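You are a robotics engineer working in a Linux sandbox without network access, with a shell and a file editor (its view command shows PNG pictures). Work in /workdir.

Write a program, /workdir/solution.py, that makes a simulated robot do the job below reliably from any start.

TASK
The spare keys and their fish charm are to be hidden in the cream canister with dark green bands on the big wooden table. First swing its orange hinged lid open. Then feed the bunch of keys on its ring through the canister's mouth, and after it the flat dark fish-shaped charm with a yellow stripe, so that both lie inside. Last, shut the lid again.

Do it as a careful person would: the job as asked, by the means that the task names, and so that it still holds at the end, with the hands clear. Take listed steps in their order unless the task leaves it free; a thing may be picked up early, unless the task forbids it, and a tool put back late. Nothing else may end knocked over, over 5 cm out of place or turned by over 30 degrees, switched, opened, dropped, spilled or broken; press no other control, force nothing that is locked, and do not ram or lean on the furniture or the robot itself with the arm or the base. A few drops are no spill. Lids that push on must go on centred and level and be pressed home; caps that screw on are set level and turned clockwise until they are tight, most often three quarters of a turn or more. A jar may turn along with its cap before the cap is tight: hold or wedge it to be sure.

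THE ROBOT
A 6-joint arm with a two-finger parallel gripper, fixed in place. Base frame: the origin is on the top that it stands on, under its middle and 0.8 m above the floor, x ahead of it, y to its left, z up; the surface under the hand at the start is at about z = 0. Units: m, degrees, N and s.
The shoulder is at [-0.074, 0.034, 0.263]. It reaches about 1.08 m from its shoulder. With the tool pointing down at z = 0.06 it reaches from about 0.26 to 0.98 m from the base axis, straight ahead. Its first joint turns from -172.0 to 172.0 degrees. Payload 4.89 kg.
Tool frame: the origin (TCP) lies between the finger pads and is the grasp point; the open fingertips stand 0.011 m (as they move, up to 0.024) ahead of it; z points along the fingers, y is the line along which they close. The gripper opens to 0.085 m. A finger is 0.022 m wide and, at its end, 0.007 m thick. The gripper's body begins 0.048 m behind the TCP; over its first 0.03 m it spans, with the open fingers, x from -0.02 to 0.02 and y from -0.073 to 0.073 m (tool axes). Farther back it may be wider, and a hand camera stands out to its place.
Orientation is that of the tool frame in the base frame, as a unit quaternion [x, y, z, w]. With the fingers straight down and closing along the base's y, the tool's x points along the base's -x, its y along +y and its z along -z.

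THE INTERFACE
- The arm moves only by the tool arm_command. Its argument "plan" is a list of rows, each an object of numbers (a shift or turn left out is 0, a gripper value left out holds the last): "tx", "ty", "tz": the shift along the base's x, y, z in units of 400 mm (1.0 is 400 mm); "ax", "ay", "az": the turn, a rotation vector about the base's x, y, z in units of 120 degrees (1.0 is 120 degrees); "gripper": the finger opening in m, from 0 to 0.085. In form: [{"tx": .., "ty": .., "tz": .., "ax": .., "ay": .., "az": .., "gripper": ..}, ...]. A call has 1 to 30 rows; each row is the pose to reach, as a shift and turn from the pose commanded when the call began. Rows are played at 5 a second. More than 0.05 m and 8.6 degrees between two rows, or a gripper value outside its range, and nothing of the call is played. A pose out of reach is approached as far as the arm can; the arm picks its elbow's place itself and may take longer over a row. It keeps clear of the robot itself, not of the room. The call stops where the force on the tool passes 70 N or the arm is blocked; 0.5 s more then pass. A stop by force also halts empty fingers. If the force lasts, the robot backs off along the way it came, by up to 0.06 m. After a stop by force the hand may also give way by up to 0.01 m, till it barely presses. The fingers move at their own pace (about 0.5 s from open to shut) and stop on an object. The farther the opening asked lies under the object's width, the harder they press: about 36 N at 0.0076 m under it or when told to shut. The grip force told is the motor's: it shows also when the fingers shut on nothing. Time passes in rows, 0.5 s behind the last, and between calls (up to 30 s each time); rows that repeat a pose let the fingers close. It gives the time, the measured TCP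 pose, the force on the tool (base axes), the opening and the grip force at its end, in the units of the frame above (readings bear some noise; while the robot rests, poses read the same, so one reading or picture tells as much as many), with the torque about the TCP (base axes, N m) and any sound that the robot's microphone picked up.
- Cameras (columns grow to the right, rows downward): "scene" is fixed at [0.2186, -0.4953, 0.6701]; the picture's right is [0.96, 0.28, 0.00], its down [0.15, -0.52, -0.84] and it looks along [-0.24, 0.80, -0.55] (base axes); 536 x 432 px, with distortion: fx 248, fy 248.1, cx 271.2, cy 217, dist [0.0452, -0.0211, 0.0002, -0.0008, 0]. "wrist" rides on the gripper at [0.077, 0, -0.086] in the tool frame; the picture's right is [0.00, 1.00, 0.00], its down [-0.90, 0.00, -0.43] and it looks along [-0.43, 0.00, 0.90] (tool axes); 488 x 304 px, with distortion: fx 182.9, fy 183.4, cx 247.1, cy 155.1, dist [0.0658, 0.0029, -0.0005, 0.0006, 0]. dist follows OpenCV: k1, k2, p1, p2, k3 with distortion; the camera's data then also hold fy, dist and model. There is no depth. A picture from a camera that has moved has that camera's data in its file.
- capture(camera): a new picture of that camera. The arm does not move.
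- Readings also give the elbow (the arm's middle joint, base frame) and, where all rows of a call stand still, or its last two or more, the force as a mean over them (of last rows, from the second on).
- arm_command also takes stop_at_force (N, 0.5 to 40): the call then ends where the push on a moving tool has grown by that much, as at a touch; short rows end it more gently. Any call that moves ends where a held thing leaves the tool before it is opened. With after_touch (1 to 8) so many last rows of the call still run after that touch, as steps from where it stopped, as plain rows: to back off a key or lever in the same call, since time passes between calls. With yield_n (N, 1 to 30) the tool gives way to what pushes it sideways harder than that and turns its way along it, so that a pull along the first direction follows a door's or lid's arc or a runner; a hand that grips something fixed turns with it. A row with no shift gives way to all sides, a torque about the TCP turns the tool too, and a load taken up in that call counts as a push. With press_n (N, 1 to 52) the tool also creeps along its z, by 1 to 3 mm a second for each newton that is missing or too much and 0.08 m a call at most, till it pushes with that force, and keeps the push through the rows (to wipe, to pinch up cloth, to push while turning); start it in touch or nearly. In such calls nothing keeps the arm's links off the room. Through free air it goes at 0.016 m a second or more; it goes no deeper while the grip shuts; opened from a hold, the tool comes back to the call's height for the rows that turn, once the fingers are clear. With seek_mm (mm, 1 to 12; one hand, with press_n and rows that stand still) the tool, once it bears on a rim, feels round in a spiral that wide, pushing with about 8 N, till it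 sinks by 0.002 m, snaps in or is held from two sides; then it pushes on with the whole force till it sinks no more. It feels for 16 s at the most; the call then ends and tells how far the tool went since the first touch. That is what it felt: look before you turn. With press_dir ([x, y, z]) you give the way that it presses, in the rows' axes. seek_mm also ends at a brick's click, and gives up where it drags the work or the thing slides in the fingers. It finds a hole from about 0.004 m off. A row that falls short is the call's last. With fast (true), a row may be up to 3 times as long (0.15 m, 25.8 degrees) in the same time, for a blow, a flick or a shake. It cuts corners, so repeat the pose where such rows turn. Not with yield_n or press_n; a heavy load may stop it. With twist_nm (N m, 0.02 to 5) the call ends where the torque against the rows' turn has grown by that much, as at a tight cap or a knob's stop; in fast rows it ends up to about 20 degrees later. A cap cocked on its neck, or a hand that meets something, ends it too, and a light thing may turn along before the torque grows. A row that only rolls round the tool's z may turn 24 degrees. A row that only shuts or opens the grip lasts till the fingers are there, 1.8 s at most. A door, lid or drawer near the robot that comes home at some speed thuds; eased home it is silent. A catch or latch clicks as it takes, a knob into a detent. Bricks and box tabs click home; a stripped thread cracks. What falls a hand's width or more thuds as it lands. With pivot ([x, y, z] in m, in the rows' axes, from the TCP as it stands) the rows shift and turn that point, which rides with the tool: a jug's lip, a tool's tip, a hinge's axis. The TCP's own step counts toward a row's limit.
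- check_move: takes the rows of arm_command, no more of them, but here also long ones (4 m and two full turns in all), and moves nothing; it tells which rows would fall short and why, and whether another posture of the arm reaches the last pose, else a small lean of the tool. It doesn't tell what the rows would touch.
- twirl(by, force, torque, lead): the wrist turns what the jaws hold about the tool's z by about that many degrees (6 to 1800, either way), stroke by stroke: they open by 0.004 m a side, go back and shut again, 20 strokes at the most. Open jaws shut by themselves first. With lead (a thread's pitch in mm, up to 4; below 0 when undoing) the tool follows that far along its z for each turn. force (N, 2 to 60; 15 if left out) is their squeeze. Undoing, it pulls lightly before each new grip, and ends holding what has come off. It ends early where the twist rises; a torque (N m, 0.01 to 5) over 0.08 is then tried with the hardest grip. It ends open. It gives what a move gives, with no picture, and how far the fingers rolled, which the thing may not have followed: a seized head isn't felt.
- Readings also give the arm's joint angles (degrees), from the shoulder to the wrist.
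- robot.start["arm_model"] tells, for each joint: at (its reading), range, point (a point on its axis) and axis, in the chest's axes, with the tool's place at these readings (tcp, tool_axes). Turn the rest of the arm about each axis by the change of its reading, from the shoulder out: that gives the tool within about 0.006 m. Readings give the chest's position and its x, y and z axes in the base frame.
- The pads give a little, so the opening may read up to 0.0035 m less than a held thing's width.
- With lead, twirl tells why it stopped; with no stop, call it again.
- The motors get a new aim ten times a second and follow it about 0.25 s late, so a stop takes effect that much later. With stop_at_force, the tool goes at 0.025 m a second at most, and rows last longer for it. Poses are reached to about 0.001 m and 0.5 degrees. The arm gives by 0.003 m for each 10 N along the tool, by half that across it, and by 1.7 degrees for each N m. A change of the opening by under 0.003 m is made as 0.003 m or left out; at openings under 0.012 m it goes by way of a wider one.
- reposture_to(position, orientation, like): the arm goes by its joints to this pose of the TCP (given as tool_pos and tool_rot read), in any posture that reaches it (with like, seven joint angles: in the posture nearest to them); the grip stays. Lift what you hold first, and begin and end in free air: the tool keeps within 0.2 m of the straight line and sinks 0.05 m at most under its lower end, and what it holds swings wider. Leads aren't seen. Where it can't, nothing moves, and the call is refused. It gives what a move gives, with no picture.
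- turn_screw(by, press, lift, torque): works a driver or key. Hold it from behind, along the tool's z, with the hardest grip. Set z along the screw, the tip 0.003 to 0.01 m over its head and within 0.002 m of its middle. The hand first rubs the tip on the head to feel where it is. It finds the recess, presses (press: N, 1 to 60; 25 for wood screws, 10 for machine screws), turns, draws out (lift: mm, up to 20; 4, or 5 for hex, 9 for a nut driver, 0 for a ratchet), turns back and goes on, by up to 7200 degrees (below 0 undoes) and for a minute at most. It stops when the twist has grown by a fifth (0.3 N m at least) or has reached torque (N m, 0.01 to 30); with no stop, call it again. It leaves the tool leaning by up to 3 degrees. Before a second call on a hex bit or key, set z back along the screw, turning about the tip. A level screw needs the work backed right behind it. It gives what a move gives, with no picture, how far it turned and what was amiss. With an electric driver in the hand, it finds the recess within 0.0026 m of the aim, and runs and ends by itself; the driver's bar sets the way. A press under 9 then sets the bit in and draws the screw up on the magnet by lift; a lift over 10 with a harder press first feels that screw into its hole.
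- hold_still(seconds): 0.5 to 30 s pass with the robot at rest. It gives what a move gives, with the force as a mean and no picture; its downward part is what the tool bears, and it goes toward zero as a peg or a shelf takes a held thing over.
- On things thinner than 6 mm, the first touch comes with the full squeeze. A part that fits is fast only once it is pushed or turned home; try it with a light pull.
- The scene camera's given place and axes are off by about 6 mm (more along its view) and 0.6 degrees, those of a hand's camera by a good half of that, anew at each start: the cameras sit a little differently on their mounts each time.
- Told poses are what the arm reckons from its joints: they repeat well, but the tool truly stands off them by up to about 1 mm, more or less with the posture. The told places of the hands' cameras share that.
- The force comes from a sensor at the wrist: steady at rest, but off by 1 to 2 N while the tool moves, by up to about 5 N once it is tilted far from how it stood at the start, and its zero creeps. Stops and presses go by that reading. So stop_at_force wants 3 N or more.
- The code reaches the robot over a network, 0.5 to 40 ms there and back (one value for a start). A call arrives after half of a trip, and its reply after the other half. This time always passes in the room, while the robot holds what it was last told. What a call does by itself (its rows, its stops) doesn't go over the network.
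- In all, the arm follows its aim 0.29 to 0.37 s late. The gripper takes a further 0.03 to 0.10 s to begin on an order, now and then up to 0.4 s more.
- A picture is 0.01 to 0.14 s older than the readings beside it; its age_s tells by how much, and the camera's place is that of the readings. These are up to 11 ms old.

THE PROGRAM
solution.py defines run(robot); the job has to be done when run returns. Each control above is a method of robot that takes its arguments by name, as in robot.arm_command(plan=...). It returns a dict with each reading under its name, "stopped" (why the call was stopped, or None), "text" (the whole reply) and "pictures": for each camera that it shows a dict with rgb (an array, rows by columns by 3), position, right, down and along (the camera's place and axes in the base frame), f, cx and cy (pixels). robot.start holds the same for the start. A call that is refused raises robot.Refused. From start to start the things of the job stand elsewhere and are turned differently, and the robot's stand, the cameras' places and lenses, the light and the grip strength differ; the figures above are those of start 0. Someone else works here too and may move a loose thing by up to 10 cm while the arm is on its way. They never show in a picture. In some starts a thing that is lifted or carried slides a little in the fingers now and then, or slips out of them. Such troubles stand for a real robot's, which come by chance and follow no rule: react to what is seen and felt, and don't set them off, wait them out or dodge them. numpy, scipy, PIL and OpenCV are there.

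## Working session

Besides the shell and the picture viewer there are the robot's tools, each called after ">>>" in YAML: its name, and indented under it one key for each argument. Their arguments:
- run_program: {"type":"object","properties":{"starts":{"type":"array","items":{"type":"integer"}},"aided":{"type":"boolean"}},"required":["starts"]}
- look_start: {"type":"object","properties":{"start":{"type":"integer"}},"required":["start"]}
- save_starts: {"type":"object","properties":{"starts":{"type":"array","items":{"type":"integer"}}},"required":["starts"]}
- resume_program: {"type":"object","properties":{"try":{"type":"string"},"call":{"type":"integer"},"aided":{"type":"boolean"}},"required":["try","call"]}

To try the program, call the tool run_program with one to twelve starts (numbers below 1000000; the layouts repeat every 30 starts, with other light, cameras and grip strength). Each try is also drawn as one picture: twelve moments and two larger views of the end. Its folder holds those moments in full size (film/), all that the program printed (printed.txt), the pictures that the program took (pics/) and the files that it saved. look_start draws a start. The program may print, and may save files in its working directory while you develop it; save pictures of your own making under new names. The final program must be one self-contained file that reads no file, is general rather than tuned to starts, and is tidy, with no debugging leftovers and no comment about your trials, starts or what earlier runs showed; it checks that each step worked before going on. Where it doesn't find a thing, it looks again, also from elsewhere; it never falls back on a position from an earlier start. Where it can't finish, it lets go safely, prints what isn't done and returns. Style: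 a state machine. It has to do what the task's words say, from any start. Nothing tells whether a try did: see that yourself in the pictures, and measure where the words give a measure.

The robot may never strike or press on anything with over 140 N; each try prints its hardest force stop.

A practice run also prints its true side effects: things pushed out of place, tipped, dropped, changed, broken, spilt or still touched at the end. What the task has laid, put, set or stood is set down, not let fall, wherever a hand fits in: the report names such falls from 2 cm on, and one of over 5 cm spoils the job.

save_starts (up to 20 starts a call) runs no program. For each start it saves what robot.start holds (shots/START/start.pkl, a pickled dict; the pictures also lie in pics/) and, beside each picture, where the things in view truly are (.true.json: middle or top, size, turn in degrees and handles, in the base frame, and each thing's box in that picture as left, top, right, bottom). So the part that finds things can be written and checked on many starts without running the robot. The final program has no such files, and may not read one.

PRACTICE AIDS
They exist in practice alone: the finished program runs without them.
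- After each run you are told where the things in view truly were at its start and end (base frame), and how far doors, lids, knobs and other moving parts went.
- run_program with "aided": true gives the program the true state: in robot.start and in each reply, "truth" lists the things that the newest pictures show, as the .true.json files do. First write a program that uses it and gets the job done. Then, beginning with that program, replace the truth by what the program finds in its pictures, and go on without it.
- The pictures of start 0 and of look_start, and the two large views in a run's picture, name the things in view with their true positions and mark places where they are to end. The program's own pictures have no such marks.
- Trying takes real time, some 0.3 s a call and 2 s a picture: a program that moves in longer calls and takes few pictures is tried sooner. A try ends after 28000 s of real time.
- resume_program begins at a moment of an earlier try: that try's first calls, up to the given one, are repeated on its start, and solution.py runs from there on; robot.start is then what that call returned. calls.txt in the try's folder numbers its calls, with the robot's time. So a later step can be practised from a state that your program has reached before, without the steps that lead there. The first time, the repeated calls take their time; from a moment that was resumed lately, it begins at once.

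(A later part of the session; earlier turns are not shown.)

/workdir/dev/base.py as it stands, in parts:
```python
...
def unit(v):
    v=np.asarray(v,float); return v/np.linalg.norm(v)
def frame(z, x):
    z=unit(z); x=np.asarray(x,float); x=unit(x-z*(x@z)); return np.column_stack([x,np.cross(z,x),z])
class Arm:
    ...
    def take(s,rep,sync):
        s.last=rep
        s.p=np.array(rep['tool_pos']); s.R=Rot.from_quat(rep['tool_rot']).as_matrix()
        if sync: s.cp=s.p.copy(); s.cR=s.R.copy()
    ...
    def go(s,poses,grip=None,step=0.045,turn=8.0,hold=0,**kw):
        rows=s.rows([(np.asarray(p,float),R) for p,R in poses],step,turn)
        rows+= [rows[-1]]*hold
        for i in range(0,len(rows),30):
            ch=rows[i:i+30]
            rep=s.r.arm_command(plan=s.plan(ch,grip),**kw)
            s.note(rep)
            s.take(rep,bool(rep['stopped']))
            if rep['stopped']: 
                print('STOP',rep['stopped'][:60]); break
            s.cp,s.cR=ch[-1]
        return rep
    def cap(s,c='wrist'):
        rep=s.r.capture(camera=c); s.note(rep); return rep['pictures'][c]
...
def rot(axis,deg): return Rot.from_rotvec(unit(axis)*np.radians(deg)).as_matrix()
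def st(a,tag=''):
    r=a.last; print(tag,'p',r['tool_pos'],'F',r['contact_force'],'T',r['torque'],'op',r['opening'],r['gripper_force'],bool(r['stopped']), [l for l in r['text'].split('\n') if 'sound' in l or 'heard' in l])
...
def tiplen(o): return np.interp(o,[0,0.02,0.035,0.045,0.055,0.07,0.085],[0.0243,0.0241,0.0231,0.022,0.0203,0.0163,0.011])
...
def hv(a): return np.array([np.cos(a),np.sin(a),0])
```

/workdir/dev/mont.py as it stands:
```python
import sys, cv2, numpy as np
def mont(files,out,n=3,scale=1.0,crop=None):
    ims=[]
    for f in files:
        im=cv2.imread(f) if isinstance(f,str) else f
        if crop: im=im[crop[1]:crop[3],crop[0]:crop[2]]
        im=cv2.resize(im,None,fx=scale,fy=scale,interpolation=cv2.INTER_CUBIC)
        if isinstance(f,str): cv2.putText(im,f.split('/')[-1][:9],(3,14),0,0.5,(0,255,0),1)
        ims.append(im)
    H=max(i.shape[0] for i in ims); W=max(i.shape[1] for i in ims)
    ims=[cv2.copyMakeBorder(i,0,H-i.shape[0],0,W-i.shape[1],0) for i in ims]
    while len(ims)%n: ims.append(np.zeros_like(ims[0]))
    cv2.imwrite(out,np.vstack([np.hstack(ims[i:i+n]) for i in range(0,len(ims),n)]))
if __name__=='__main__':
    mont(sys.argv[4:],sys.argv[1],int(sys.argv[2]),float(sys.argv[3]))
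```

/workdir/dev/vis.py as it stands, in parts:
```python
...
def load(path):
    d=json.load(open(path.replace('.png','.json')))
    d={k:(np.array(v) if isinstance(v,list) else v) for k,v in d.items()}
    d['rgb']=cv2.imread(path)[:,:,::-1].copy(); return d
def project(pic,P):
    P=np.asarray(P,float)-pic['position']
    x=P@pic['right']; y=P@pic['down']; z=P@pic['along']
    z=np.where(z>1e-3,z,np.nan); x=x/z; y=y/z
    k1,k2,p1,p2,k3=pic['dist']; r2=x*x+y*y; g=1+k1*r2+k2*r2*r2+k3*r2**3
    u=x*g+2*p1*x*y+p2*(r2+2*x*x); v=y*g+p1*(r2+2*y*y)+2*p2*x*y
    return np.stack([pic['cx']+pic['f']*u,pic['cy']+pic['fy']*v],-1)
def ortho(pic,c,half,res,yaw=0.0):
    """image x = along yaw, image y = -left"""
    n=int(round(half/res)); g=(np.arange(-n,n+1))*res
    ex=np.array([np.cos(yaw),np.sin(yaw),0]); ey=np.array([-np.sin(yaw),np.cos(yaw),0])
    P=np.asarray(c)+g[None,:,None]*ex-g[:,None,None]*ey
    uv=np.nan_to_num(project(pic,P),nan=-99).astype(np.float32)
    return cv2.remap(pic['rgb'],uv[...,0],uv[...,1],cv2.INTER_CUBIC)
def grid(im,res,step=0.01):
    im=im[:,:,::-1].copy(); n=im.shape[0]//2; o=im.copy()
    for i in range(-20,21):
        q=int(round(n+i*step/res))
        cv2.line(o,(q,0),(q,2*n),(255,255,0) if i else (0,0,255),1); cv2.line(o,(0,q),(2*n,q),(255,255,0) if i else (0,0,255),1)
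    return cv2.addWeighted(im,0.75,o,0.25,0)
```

>>> run_program:
  starts: [20]
  aided: true

```text
start 20: the program ran to its end; ended at 90 s after 77 calls; force stops 1, the hardest at 70 N; side effects: none; picture: runs/009_start20/film.png
truly, at the start (base frame, m): tea canister lid middle [0.659, 0.098, 0.134], turned to -0.0 degrees (shut 0.0, open 110.0); bunch of keys middle [0.345, 0.046, 0.003], turned 166.0 degrees; tea canister middle [0.659, 0.097, 0.065], turned -169.0 degrees; fish magnet middle [0.843, 0.0, 0.003], turned 180.0 degrees; cork middle [0.48, 0.08, 0.015], turned 180.0 degrees; walnut middle [0.5, 0.2, 0.016], turned 173.0 degrees; walnut middle [0.543, 0.2, 0.016], turned 123.0 degrees; walnut middle [0.5, 0.245, 0.015], turned 13.0 degrees; pomegranate middle [0.33, 0.229, 0.034], turned -111.0 degrees; walnut middle [0.543, 0.245, 0.016], turned -10.0 degrees
truly, at the end (base frame, m): tea canister lid middle [0.659, 0.098, 0.134], turned to -0.0 degrees (shut 0.0, open 110.0); bunch of keys middle [0.288, 0.067, 0.003], turned 159.0 degrees; tea canister middle [0.659, 0.097, 0.065], turned -169.0 degrees; fish magnet middle [0.843, 0.0, 0.003], turned 180.0 degrees; cork middle [0.48, 0.08, 0.015], turned 180.0 degrees; pomegranate middle [0.33, 0.229, 0.034], turned -111.0 degrees; walnut middle [0.5, 0.2, 0.016], turned 173.0 degrees; pomegranate middle [0.243, 0.229, 0.035], turned -40.0 degrees; walnut middle [0.543, 0.2, 0.016], turned 123.0 degrees; walnut middle [0.5, 0.245, 0.015], turned 13.0 degrees; pomegranate middle [0.331, 0.319, 0.034], turned 36.0 degrees; walnut middle [0.543, 0.245, 0.016], turned -10.0 degrees; dried lime middle [0.14, 0.225, 0.015], turned 23.0 degrees; dried lime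 middle [0.14, 0.27, 0.015], turned -118.0 degrees; shelled walnut middle [0.68, 0.22, 0.006], turned 180.0 degrees; brass mortar middle [0.56, 0.44, 0.031], turned -180.0 degrees
truly, parts that move: tea canister lid turns from 0 (shut) to 110 (open) degrees: -0 at the start, -0 to -0 on the way, -0 at the end
-0.05, 0.01] op 0.0584 0.2 False []
STOP stopped in row 4: the force on the tool passed its limit at 
grip p [0.3532, 0.0441, 0.0232] F [-0.8, -0.3, -0.3] T [0.02, -0.06, -0.01] op 0.0328 0.3 True []
lift p [0.3533, 0.0436, 0.073] F [0.1, 0.5, 0.5] T [-0.09, 0.02, 0.0] op 0.0324 0.1 False []
{'centre': [0.288, 0.067, 0.003], 'yaw': 159.0, 'tilt': 0}
== black blade
down p [0.3304, 0.0453, 0.0717] F [-0.6, 0.0, 0.3] T [0.0, -0.08, 0.0] op 0.0184 0.0 False []
grip p [0.3304, 0.0453, 0.0717] F [-0.8, -0.4, 0.0] T [0.05, -0.12, 0.01] op 0.0 34.9 False []
lift p [0.3303, 0.0454, 0.1218] F [0.1, -0.2, 0.4] T [0.02, 0.02, 0.0] op 0.0 34.8 False []
{'centre': [0.288, 0.067, 0.003], 'yaw': 159.0, 'tilt': 0}
== brass blade
down p [0.3315, 0.073, 0.0704] F [-0.2, 0.2, 0.9] T [-0.02, -0.03, 0.0] op 0.018 0.1 False []
grip p [0.3315, 0.073, 0.0704] F [-0.3, 0.3, 0.6] T [-0.04, -0.04, 0.01] op 0.0 34.9 False []
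lift p [0.3308, 0.0727, 0.1202] F [0.0, -0.1, 0.4] T [0.01, 0.01, 0.01] op 0.0 34.1 False []
{'centre': [0.288, 0.067, 0.003], 'yaw': 159.0, 'tilt': 0}
== ring
down p [0.3863, 0.0529, 0.0698] F [0.1, 0.2, 0.8] T [-0.04, 0.0, 0.01] op 0.036 0.0 False []
grip p [0.3863, 0.0529, 0.0698] F [-0.1, -0.2, 0.6] T [0.02, -0.02, 0.01] op 0.0128 0.1 False []
lift p [0.3861, 0.0532, 0.1196] F [-0.4, -0.2, 0.3] T [0.03, -0.06, 0.01] op 0.0128 0.0 False []
{'centre': [0.288, 0.067, 0.003], 'yaw': 159.0, 'tilt': 0}
== heads rot -25
down p [0.3655, 0.0599, 0.0673] F [-0.4, 0.1, 0.5] T [-0.01, -0.06, 0.0] op 0.058 0.1 False []
grip p [0.3655, 0.0599, 0.0673] F [-0.4, 0.2, 0.7] T [-0.03, -0.08, 0.01] op 0.03 0.0 False []
lift p [0.3655, 0.0598, 0.117] F [-0.3, 0.6, 0.6] T [-0.1, -0.05, 0.0] op 0.03 0.1 False []
{'centre': [0.288, 0.067, 0.003], 'yaw': 159.0, 'tilt': 0}
== heads rot +25
down p [0.3655, 0.0602, 0.0671] F [-0.1, 0.1, 0.9] T [0.0, -0.03, 0.01] op 0.058 0.1 False []
grip p [0.3655, 0.0602, 0.0671] F [-0.3, -0.2, 0.8] T [0.03, -0.05, 0.01] op 0.03 0.0 False []
lift p [0.3653, 0.0603, 0.1173] F [-0.4, 0.5, 0.0] T [-0.07, -0.07, 0.0] op 0.03 0.1 False []
{'centre': [0.288, 0.067, 0.003], 'yaw': 159.0, 'tilt': 0}
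== heads touching
down p [0.3654, 0.0597, 0.0673] F [0.0, 0.1, 0.7] T [-0.01, -0.01, 0.02] op 0.0548 0.1 False []
grip p [0.3654, 0.0597, 0.0673] F [-0.1, 0.0, 1.0] T [0.0, -0.02, 0.02] op 0.0328 0.2 False []
lift p [0.3654, 0.0602, 0.1168] F [-0.2, 0.2, -0.1] T [-0.05, -0.03, -0.01] op 0.0328 0.1 False []
{'centre': [0.288, 0.067, 0.003], 'yaw': 159.0, 'tilt': 0}
```

```bash
cd /workdir; head -5 runs/009_start20/printed.txt | cut -c1-200; python3 - <<'E'
import sys,glob; sys.path.insert(0,'dev')
from vis import *; from mont import mont
r=0.00015
d='/workdir/runs/008_start20/pics/'
p=load('runs/006_start20/pics/037_wrist.png')
import cv2
a=cv2.resize(p['rgb'][135:205,395:475,::-1],None,fx=7,fy=7,interpolation=cv2.INTER_CUBIC)
p=load('runs/006_start20/pics/047_wrist.png')
b=cv2.resize(p['rgb'][45:115,400:480,::-1],None,fx=7,fy=7,interpolation=cv2.INTER_CUBIC)
mont([grid(ortho(load(d+'059_wrist.png'),[0.345,0.046,0.004],0.045,r,np.radians(166)),r),a,b],'pics/a.png',3)
E
```

```text
== heads pressed
down p [0.3532, 0.0441, 0.0204] F [-0.3, 0.1, 0.8] T [0.0, -0.05, 0.01] op 0.0584 0.2 False []
STOP stopped in row 4: the force on the tool passed its limit at 
grip p [0.3532, 0.0441, 0.0232] F [-0.8, -0.3, -0.3] T [0.02, -0.06, -0.01] op 0.0328 0.3 True []
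lift p [0.3533, 0.0436, 0.073] F [0.1, 0.5, 0.5] T [-0.09, 0.02, 0.0] op 0.0324 0.1 False []
```

View /workdir/pics/a.png

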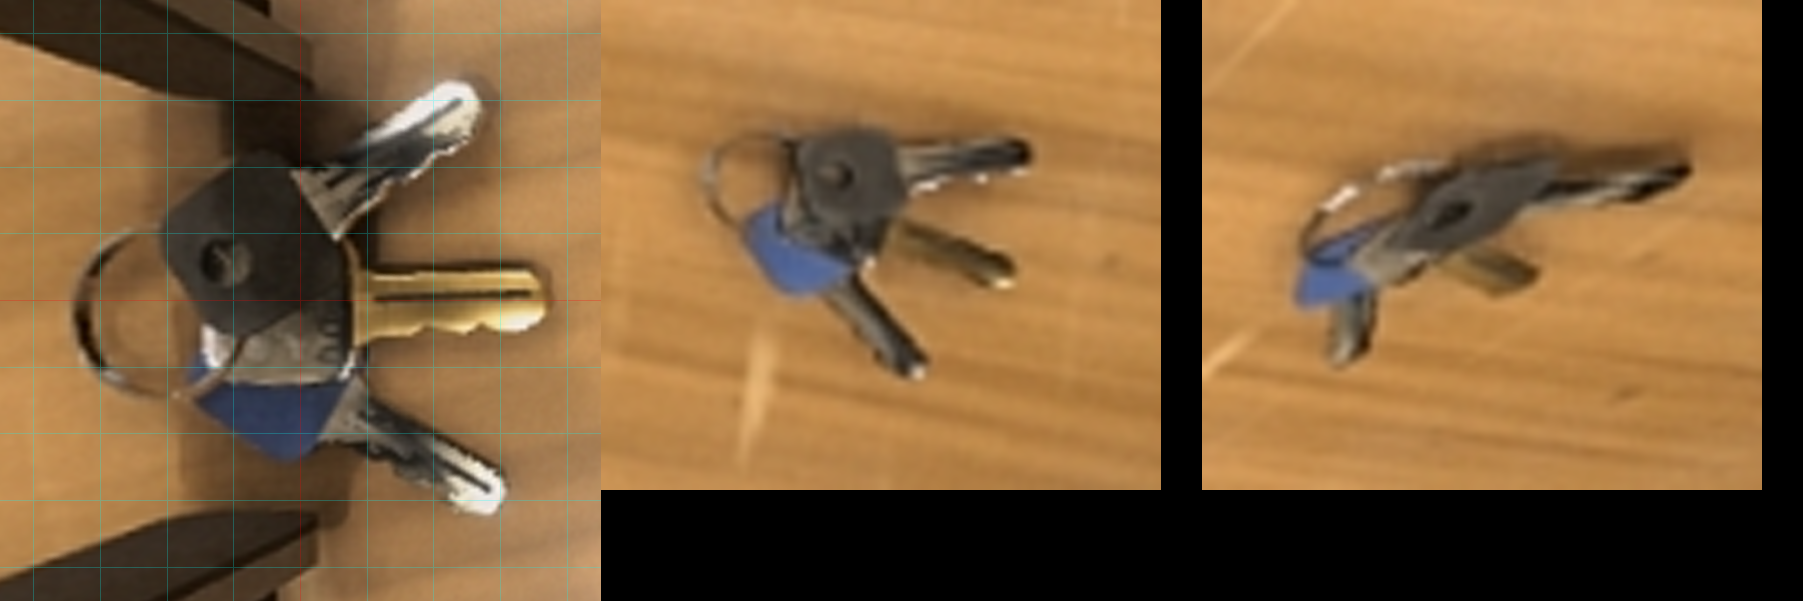

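```bash
cd /workdir; python3 - <<'E'
s=open('dev/base.py').read()
s=s.replace("            s.cp,s.cR=ch[-1]\n","            s.cp,s.cR=ch[-1]\n            if np.linalg.norm(s.cp-s.p)>0.008: print('SHORT',rep['text'][:300]); s.take(rep,True); break\n")
open('dev/base.py','w').write(s)
E
cat dev/base.py > solution.py; cat >> solution.py <<'E'
def run(robot):
    a=Arm(robot); name='bunch of keys'
    specs=[('black blade',0.020,0.026,38,0.018,0.008,0.002),
           ('brass blade',0.029,0.0,0,0.018,0.008,0.0007),
           ('ring',-0.030,-0.001,0,0.036,0.025,0.0005),
           ('heads rot -25',-0.008,0,-25,0.058,0.042,0.0002),
           ('heads rot +25',-0.008,0,25,0.058,0.042,0.0002),
           ('heads touching',-0.008,0,0,0.055,0.045,0.0),
           ]
    for tag,x,y,ang,op,w,dz in specs:
        k=np.array(a.truth[name]['centre']); ky=np.radians(a.truth[name]['yaw'])
        g=k+hv(ky)*x+hv(ky+np.pi/2)*y; R=frame(-up,hv(ky+np.radians(ang)))
        print('==',tag)
        if a.cp[2]>0.2: a.go([(np.r_[g[:2],0.35],R)])
        a.go([(np.r_[g[:2],0.08],R),(np.r_[g[:2],0.036],R)],grip=op)
        a.go([(np.r_[g[:2],tiplen(w)+dz],R)],step=0.003,hold=2); st(a,'down')
        a.go([(a.cp,R)],grip=max(w-0.005,0),hold=4); st(a,'grip'); a.cap()
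        z=a.cp[2]
        a.go([(a.cp+up*0.05,R)],step=0.01)
        p=a.cp.copy(); a.go([(p+[0.04,0,0],R),(p,R),(p+[0,0.04,0],R),(p,R)]); st(a,'lift'); a.cap(); print({q:a.truth[name][q] for q in('centre','yaw','tilt')})
        a.go([(np.r_[p[:2],z+0.003],R)],step=0.01); a.go([(a.cp,R)],grip=op,hold=2); a.go([(a.cp+up*0.05,R)]); a.cap()
E
```

```text
(no output)
```

>>> run_program:
  starts: [10]
  aided: true

```text
start 10: the program ran to its end; ended at 82 s after 67 calls; force stops 0; side effects: none; picture: runs/010_start10/film.png
truly, at the start (base frame, m): tea canister lid middle [0.547, 0.617, 0.134], turned to -0.0 degrees (shut 0.0, open 110.0); bunch of keys middle [0.515, 0.351, 0.003], turned -174.0 degrees; tea canister middle [0.548, 0.616, 0.065], turned -126.0 degrees; fish magnet middle [0.596, 0.526, 0.003], turned -135.0 degrees; walnut cracker lever middle [-0.196, 0.72, 0.213], turned to 98.0 degrees (shut 0.0, open 100.0); brass pestle middle [0.202, 0.668, 0.075], turned -135.0 degrees; brass mortar middle [0.085, 0.636, 0.031], turned -135.0 degrees
truly, at the end (base frame, m): bunch of keys middle [0.511, 0.365, 0.003], turned 169.0 degrees; tea canister middle [0.548, 0.616, 0.065], turned -126.0 degrees; fish magnet middle [0.596, 0.526, 0.003], turned -135.0 degrees; cork middle [0.283, 0.325, 0.015], turned -135.0 degrees; walnut middle [0.242, 0.455, 0.016], turned 168.0 degrees; walnut middle [0.212, 0.424, 0.016], turned -142.0 degrees; walnut middle [0.211, 0.487, 0.016], turned 35.0 degrees; walnut middle [0.181, 0.456, 0.015], turned 58.0 degrees; steel catch bowl middle [0.431, 0.728, 0.023], turned 149.0 degrees; brass pestle middle [0.202, 0.668, 0.075], turned -135.0 degrees
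truly, parts that move: tea canister lid turns from 0 (shut) to 110 (open) degrees: -0 at the start, -0 to -0 on the way, -0 at the end; walnut cracker lever turns from 0 (shut) to 100 (open) degrees: 98 at the start, 98 to 98 on the way, 98 at the end
== black blade
down p [0.4975, 0.3231, 0.0264] F [0.1, -0.6, 0.3] T [0.1, 0.0, 0.02] op 0.0184 0.0 False []
grip p [0.4975, 0.3231, 0.0264] F [-0.1, -0.3, -0.1] T [0.05, -0.01, 0.02] op 0.0088 20.2 False []
lift p [0.4972, 0.3234, 0.0764] F [-0.1, -1.1, -0.9] T [0.14, 0.01, -0.01] op 0.0083 19.8 False []
{'centre': [0.513, 0.354, 0.054], 'yaw': -169.0, 'tilt': 0}
== brass blade
down p [0.4853, 0.3489, 0.0255] F [0.1, -1.3, -0.3] T [0.18, 0.01, 0.02] op 0.0176 0.0 False []
grip p [0.4853, 0.3489, 0.0254] F [-0.4, -1.1, 0.0] T [0.15, -0.05, 0.02] op 0.0088 19.4 False []
lift p [0.4852, 0.3487, 0.0743] F [-0.5, 0.0, -0.3] T [0.01, -0.05, 0.0] op 0.0088 20.9 False []
{'centre': [0.514, 0.354, 0.053], 'yaw': -171.0, 'tilt': 0}
== ring
down p [0.5424, 0.3595, 0.0242] F [-0.5, -1.2, 0.8] T [0.19, -0.08, 0.02] op 0.0355 0.1 False []
grip p [0.5425, 0.36, 0.0256] F [-0.5, -1.0, 2.4] T [0.14, 0.0, 0.02] op 0.0256 19.4 False []
lift p [0.5421, 0.3602, 0.0746] F [-0.6, -0.9, -0.8] T [0.11, -0.08, 0.0] op 0.0256 19.2 False []
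{'centre': [0.509, 0.359, 0.052], 'yaw': 175.0, 'tilt': 2}
== heads rot -25
down p [0.5171, 0.3587, 0.0224] F [-0.5, -0.9, -0.1] T [0.11, -0.08, 0.02] op 0.0584 0.5 False []
grip p [0.5178, 0.3588, 0.0275] F [-0.3, -0.9, 10.6] T [0.09, -0.01, 0.0] op 0.0352 5.2 False []
STOP stopped in row 3: the held thing left the tool; the commande
lift p [0.5165, 0.3583, 0.05] F [-0.2, -0.7, -0.7] T [0.07, -0.02, 0.01] op 0.0371 0.1 False []
{'centre': [0.508, 0.358, 0.003], 'yaw': 170.0, 'tilt': 0}
== heads rot +25
down p [0.516, 0.3562, 0.0223] F [-0.3, -0.5, -0.1] T [0.07, -0.05, 0.02] op 0.0579 0.1 False []
STOP stopped in row 5: the held thing left the tool; the commande
grip p [0.5165, 0.3572, 0.0248] F [-0.6, -0.7, 0.8] T [0.07, -0.03, 0.0] op 0.0376 0.0 True []
lift p [0.5167, 0.3575, 0.0744] F [-0.3, -0.8, -0.5] T [0.1, -0.03, 0.02] op 0.0376 0.1 False []
{'centre': [0.51, 0.36, 0.003], 'yaw': 169.0, 'tilt': 0}
== heads touching
down p [0.5175, 0.3581, 0.022] F [-0.7, -0.8, -0.5] T [0.11, -0.1, 0.01] op 0.0557 0.1 False []
grip p [0.5179, 0.3587, 0.024] F [-1.9, -1.1, 5.6] T [0.27, -0.05, 0.02] op 0.0408 0.6 False []
lift p [0.518, 0.3582, 0.0721] F [-0.6, -1.0, -0.6] T [0.14, -0.08, 0.01] op 0.0403 0.1 False []
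{'centre': [0.511, 0.365, 0.003], 'yaw': 169.0, 'tilt': 0}
```

```bash
cd /workdir; d=$(ls -d runs/*_start10 | tail -1); cut -c1-150 $d/printed.txt; python3 - $d <<'E'
import sys,glob; sys.path.insert(0,'dev')
from mont import mont
f=sorted(glob.glob(sys.argv[1]+'/pics/*wrist.png'))[1:]
mont(f[0::3]+f[1::3],'pics/a.png',6,1.6,(150,90,350,250))
E
```

```text
== black blade
down p [0.4975, 0.3231, 0.0264] F [0.1, -0.6, 0.3] T [0.1, 0.0, 0.02] op 0.0184 0.0 False []
grip p [0.4975, 0.3231, 0.0264] F [-0.1, -0.3, -0.1] T [0.05, -0.01, 0.02] op 0.0088 20.2 False []
lift p [0.4972, 0.3234, 0.0764] F [-0.1, -1.1, -0.9] T [0.14, 0.01, -0.01] op 0.0083 19.8 False []
{'centre': [0.513, 0.354, 0.054], 'yaw': -169.0, 'tilt': 0}
== brass blade
down p [0.4853, 0.3489, 0.0255] F [0.1, -1.3, -0.3] T [0.18, 0.01, 0.02] op 0.0176 0.0 False []
grip p [0.4853, 0.3489, 0.0254] F [-0.4, -1.1, 0.0] T [0.15, -0.05, 0.02] op 0.0088 19.4 False []
lift p [0.4852, 0.3487, 0.0743] F [-0.5, 0.0, -0.3] T [0.01, -0.05, 0.0] op 0.0088 20.9 False []
{'centre': [0.514, 0.354, 0.053], 'yaw': -171.0, 'tilt': 0}
== ring
down p [0.5424, 0.3595, 0.0242] F [-0.5, -1.2, 0.8] T [0.19, -0.08, 0.02] op 0.0355 0.1 False []
grip p [0.5425, 0.36, 0.0256] F [-0.5, -1.0, 2.4] T [0.14, 0.0, 0.02] op 0.0256 19.4 False []
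lift p [0.5421, 0.3602, 0.0746] F [-0.6, -0.9, -0.8] T [0.11, -0.08, 0.0] op 0.0256 19.2 False []
{'centre': [0.509, 0.359, 0.052], 'yaw': 175.0, 'tilt': 2}
== heads rot -25
down p [0.5171, 0.3587, 0.0224] F [-0.5, -0.9, -0.1] T [0.11, -0.08, 0.02] op 0.0584 0.5 False []
grip p [0.5178, 0.3588, 0.0275] F [-0.3, -0.9, 10.6] T [0.09, -0.01, 0.0] op 0.0352 5.2 False []
STOP stopped in row 3: the held thing left the tool; the commande
lift p [0.5165, 0.3583, 0.05] F [-0.2, -0.7, -0.7] T [0.07, -0.02, 0.01] op 0.0371 0.1 False []
{'centre': [0.508, 0.358, 0.003], 'yaw': 170.0, 'tilt': 0}
== heads rot +25
down p [0.516, 0.3562, 0.0223] F [-0.3, -0.5, -0.1] T [0.07, -0.05, 0.02] op 0.0579 0.1 False []
STOP stopped in row 5: the held thing left the tool; the commande
grip p [0.5165, 0.3572, 0.0248] F [-0.6, -0.7, 0.8] T [0.07, -0.03, 0.0] op 0.0376 0.0 True []
lift p [0.5167, 0.3575, 0.0744] F [-0.3, -0.8, -0.5] T [0.1, -0.03, 0.02] op 0.0376 0.1 False []
{'centre': [0.51, 0.36, 0.003], 'yaw': 169.0, 'tilt': 0}
== heads touching
down p [0.5175, 0.3581, 0.022] F [-0.7, -0.8, -0.5] T [0.11, -0.1, 0.01] op 0.0557 0.1 False []
grip p [0.5179, 0.3587, 0.024] F [-1.9, -1.1, 5.6] T [0.27, -0.05, 0.02] op 0.0408 0.6 False []
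lift p [0.518, 0.3582, 0.0721] F [-0.6, -1.0, -0.6] T [0.14, -0.08, 0.01] op 0.0403 0.1 False []
{'centre': [0.511, 0.365, 0.003], 'yaw': 169.0, 'tilt': 0}
```

View /workdir/pics/a.png

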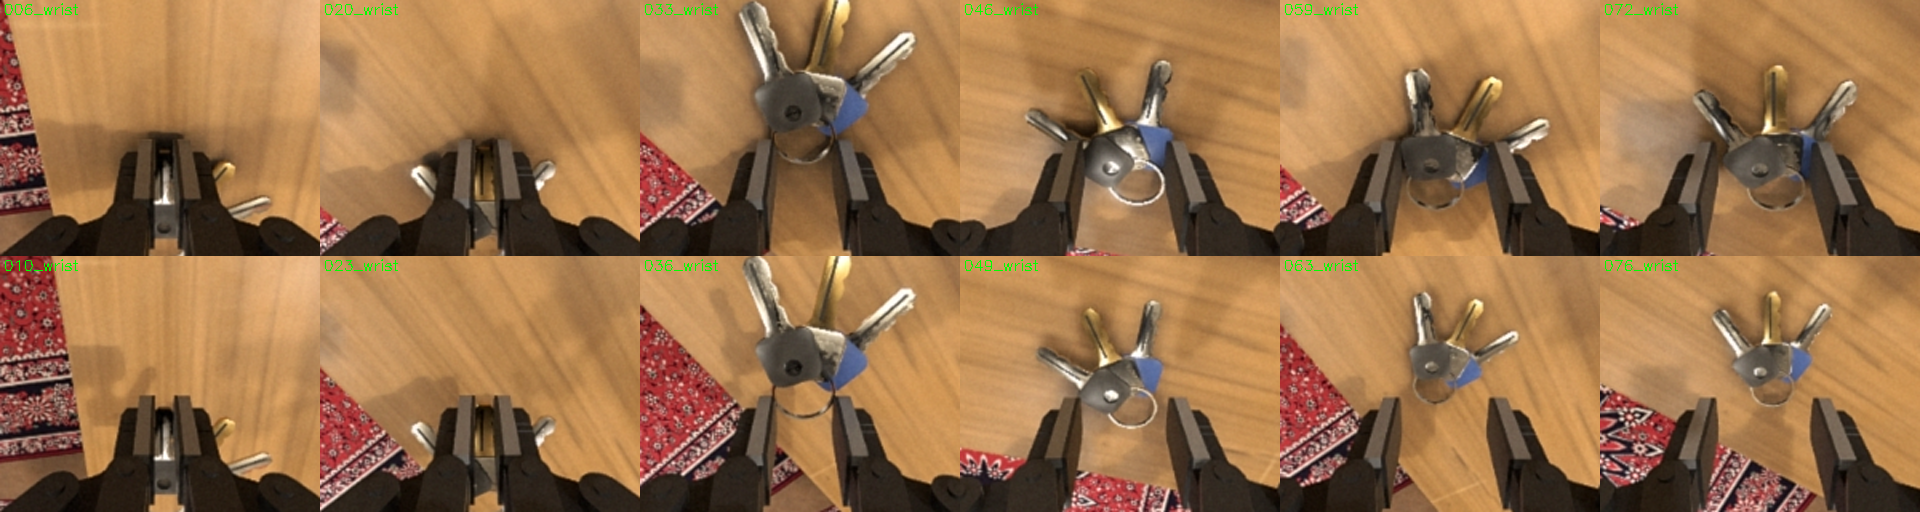

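```bash
cd /workdir; cat dev/base.py > solution.py; cat >> solution.py <<'E'
def run(robot):
    a=Arm(robot); pic=robot.start['pictures']['scene']; C=np.array(pic['position']); al=np.array(pic['along']); print(C,al)
    h=unit([al[0],al[1],0]); out=[]
    p=C+h*0.30-up*0.22
    for ang,g in ((90,0.085),(0,0.085),(0,0.04),(0,0.01),(90,0.01)):
        R=frame(-up,rot(up,ang+180)@h if ang==0 else rot(up,ang)@h)
        a.go([(p,R)],grip=g,hold=3); q=a.cap('scene'); out.append((q,dict(a.last)))
        if ang==0: out.append((a.cap('wrist'),dict(a.last)))
    pickle.dump(out,open('hand.pkl','wb'))
E
```

```text
(no output)
```

>>> run_program:
  starts: [20]
  aided: true

```text
start 20: the program ran to its end; ended at 14 s after 13 calls; force stops 0; side effects: none; picture: runs/011_start20/film.png
truly, at the start (base frame, m): tea canister lid middle [0.659, 0.098, 0.134], turned to -0.0 degrees (shut 0.0, open 110.0); bunch of keys middle [0.345, 0.046, 0.003], turned 166.0 degrees; tea canister middle [0.659, 0.097, 0.065], turned -169.0 degrees; fish magnet middle [0.843, 0.0, 0.003], turned 180.0 degrees; cork middle [0.48, 0.08, 0.015], turned 180.0 degrees; walnut middle [0.5, 0.2, 0.016], turned 173.0 degrees; walnut middle [0.543, 0.2, 0.016], turned 123.0 degrees; walnut middle [0.5, 0.245, 0.015], turned 13.0 degrees; pomegranate middle [0.33, 0.229, 0.034], turned -111.0 degrees; walnut middle [0.543, 0.245, 0.016], turned -10.0 degrees
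truly, at the end (base frame, m): tea canister lid middle [0.659, 0.098, 0.134], turned to -0.0 degrees (shut 0.0, open 110.0); bunch of keys middle [0.345, 0.046, 0.003], turned 166.0 degrees; tea canister middle [0.659, 0.097, 0.065], turned -169.0 degrees; fish magnet middle [0.843, 0.0, 0.003], turned 180.0 degrees
truly, parts that move: tea canister lid turns from 0 (shut) to 110 (open) degrees: -0 at the start, -0 to -0 on the way, -0 at the end
[ 0.2218 -0.4963  0.6691] [ 0.3128  0.6306 -0.7103]
```

```bash
cd /workdir; d=$(ls -d runs/*_start20 | tail -1); ls $d; python3 - $d <<'E'
import sys,glob,pickle; sys.path.insert(0,'dev')
from vis import *; from mont import mont
from scipy.spatial.transform import Rotation as Rot
out=pickle.load(open(sys.argv[1]+'/hand.pkl','rb'))
ims=[]
for pic,rep in out:
    if pic['rgb'].shape[0]!=432: continue
    p=np.array(rep['tool_pos']); R=Rot.from_quat(rep['tool_rot']).as_matrix()
    v=p-pic['position']; k=0 if abs(v@R[:,0])<abs(v@R[:,1]) else 1
    res=0.0006; gx=np.arange(-200,201)*res; gz=np.arange(-520,80)*res
    P=p+gx[None,:,None]*R[:,k]+gz[:,None,None]*R[:,2]
    uv=project(pic,P).astype(np.float32); im=cv2.remap(pic['rgb'],uv[...,0],uv[...,1],cv2.INTER_CUBIC)[:,:,::-1]
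    im=(255*(im/255.)**0.6).astype(np.uint8); o=im.copy()
    for i in range(-16,16):
        cv2.line(o,(int(200+i*0.02/res),0),(int(200+i*0.02/res),600),(0,0,255) if i==0 else (255,255,0)); cv2.line(o,(0,int(520+i*0.02/res)),(400,int(520+i*0.02/res)),(0,0,255) if i==0 else (255,255,0))
    ims.append(cv2.addWeighted(im,0.75,o,0.25,0))
mont(ims,'pics/a.png',5)
import cv2
f=cv2.imread(sys.argv[1]+'/film.png'); print(f.shape); cv2.imwrite('pics/b.png',cv2.resize(f,None,fx=0.7,fy=0.7,interpolation=cv2.INTER_AREA))
E
```

```text
calls.txt
film
film.png
hand.pkl
pics
printed.txt
solution.py
(1000, 1280, 3)
```

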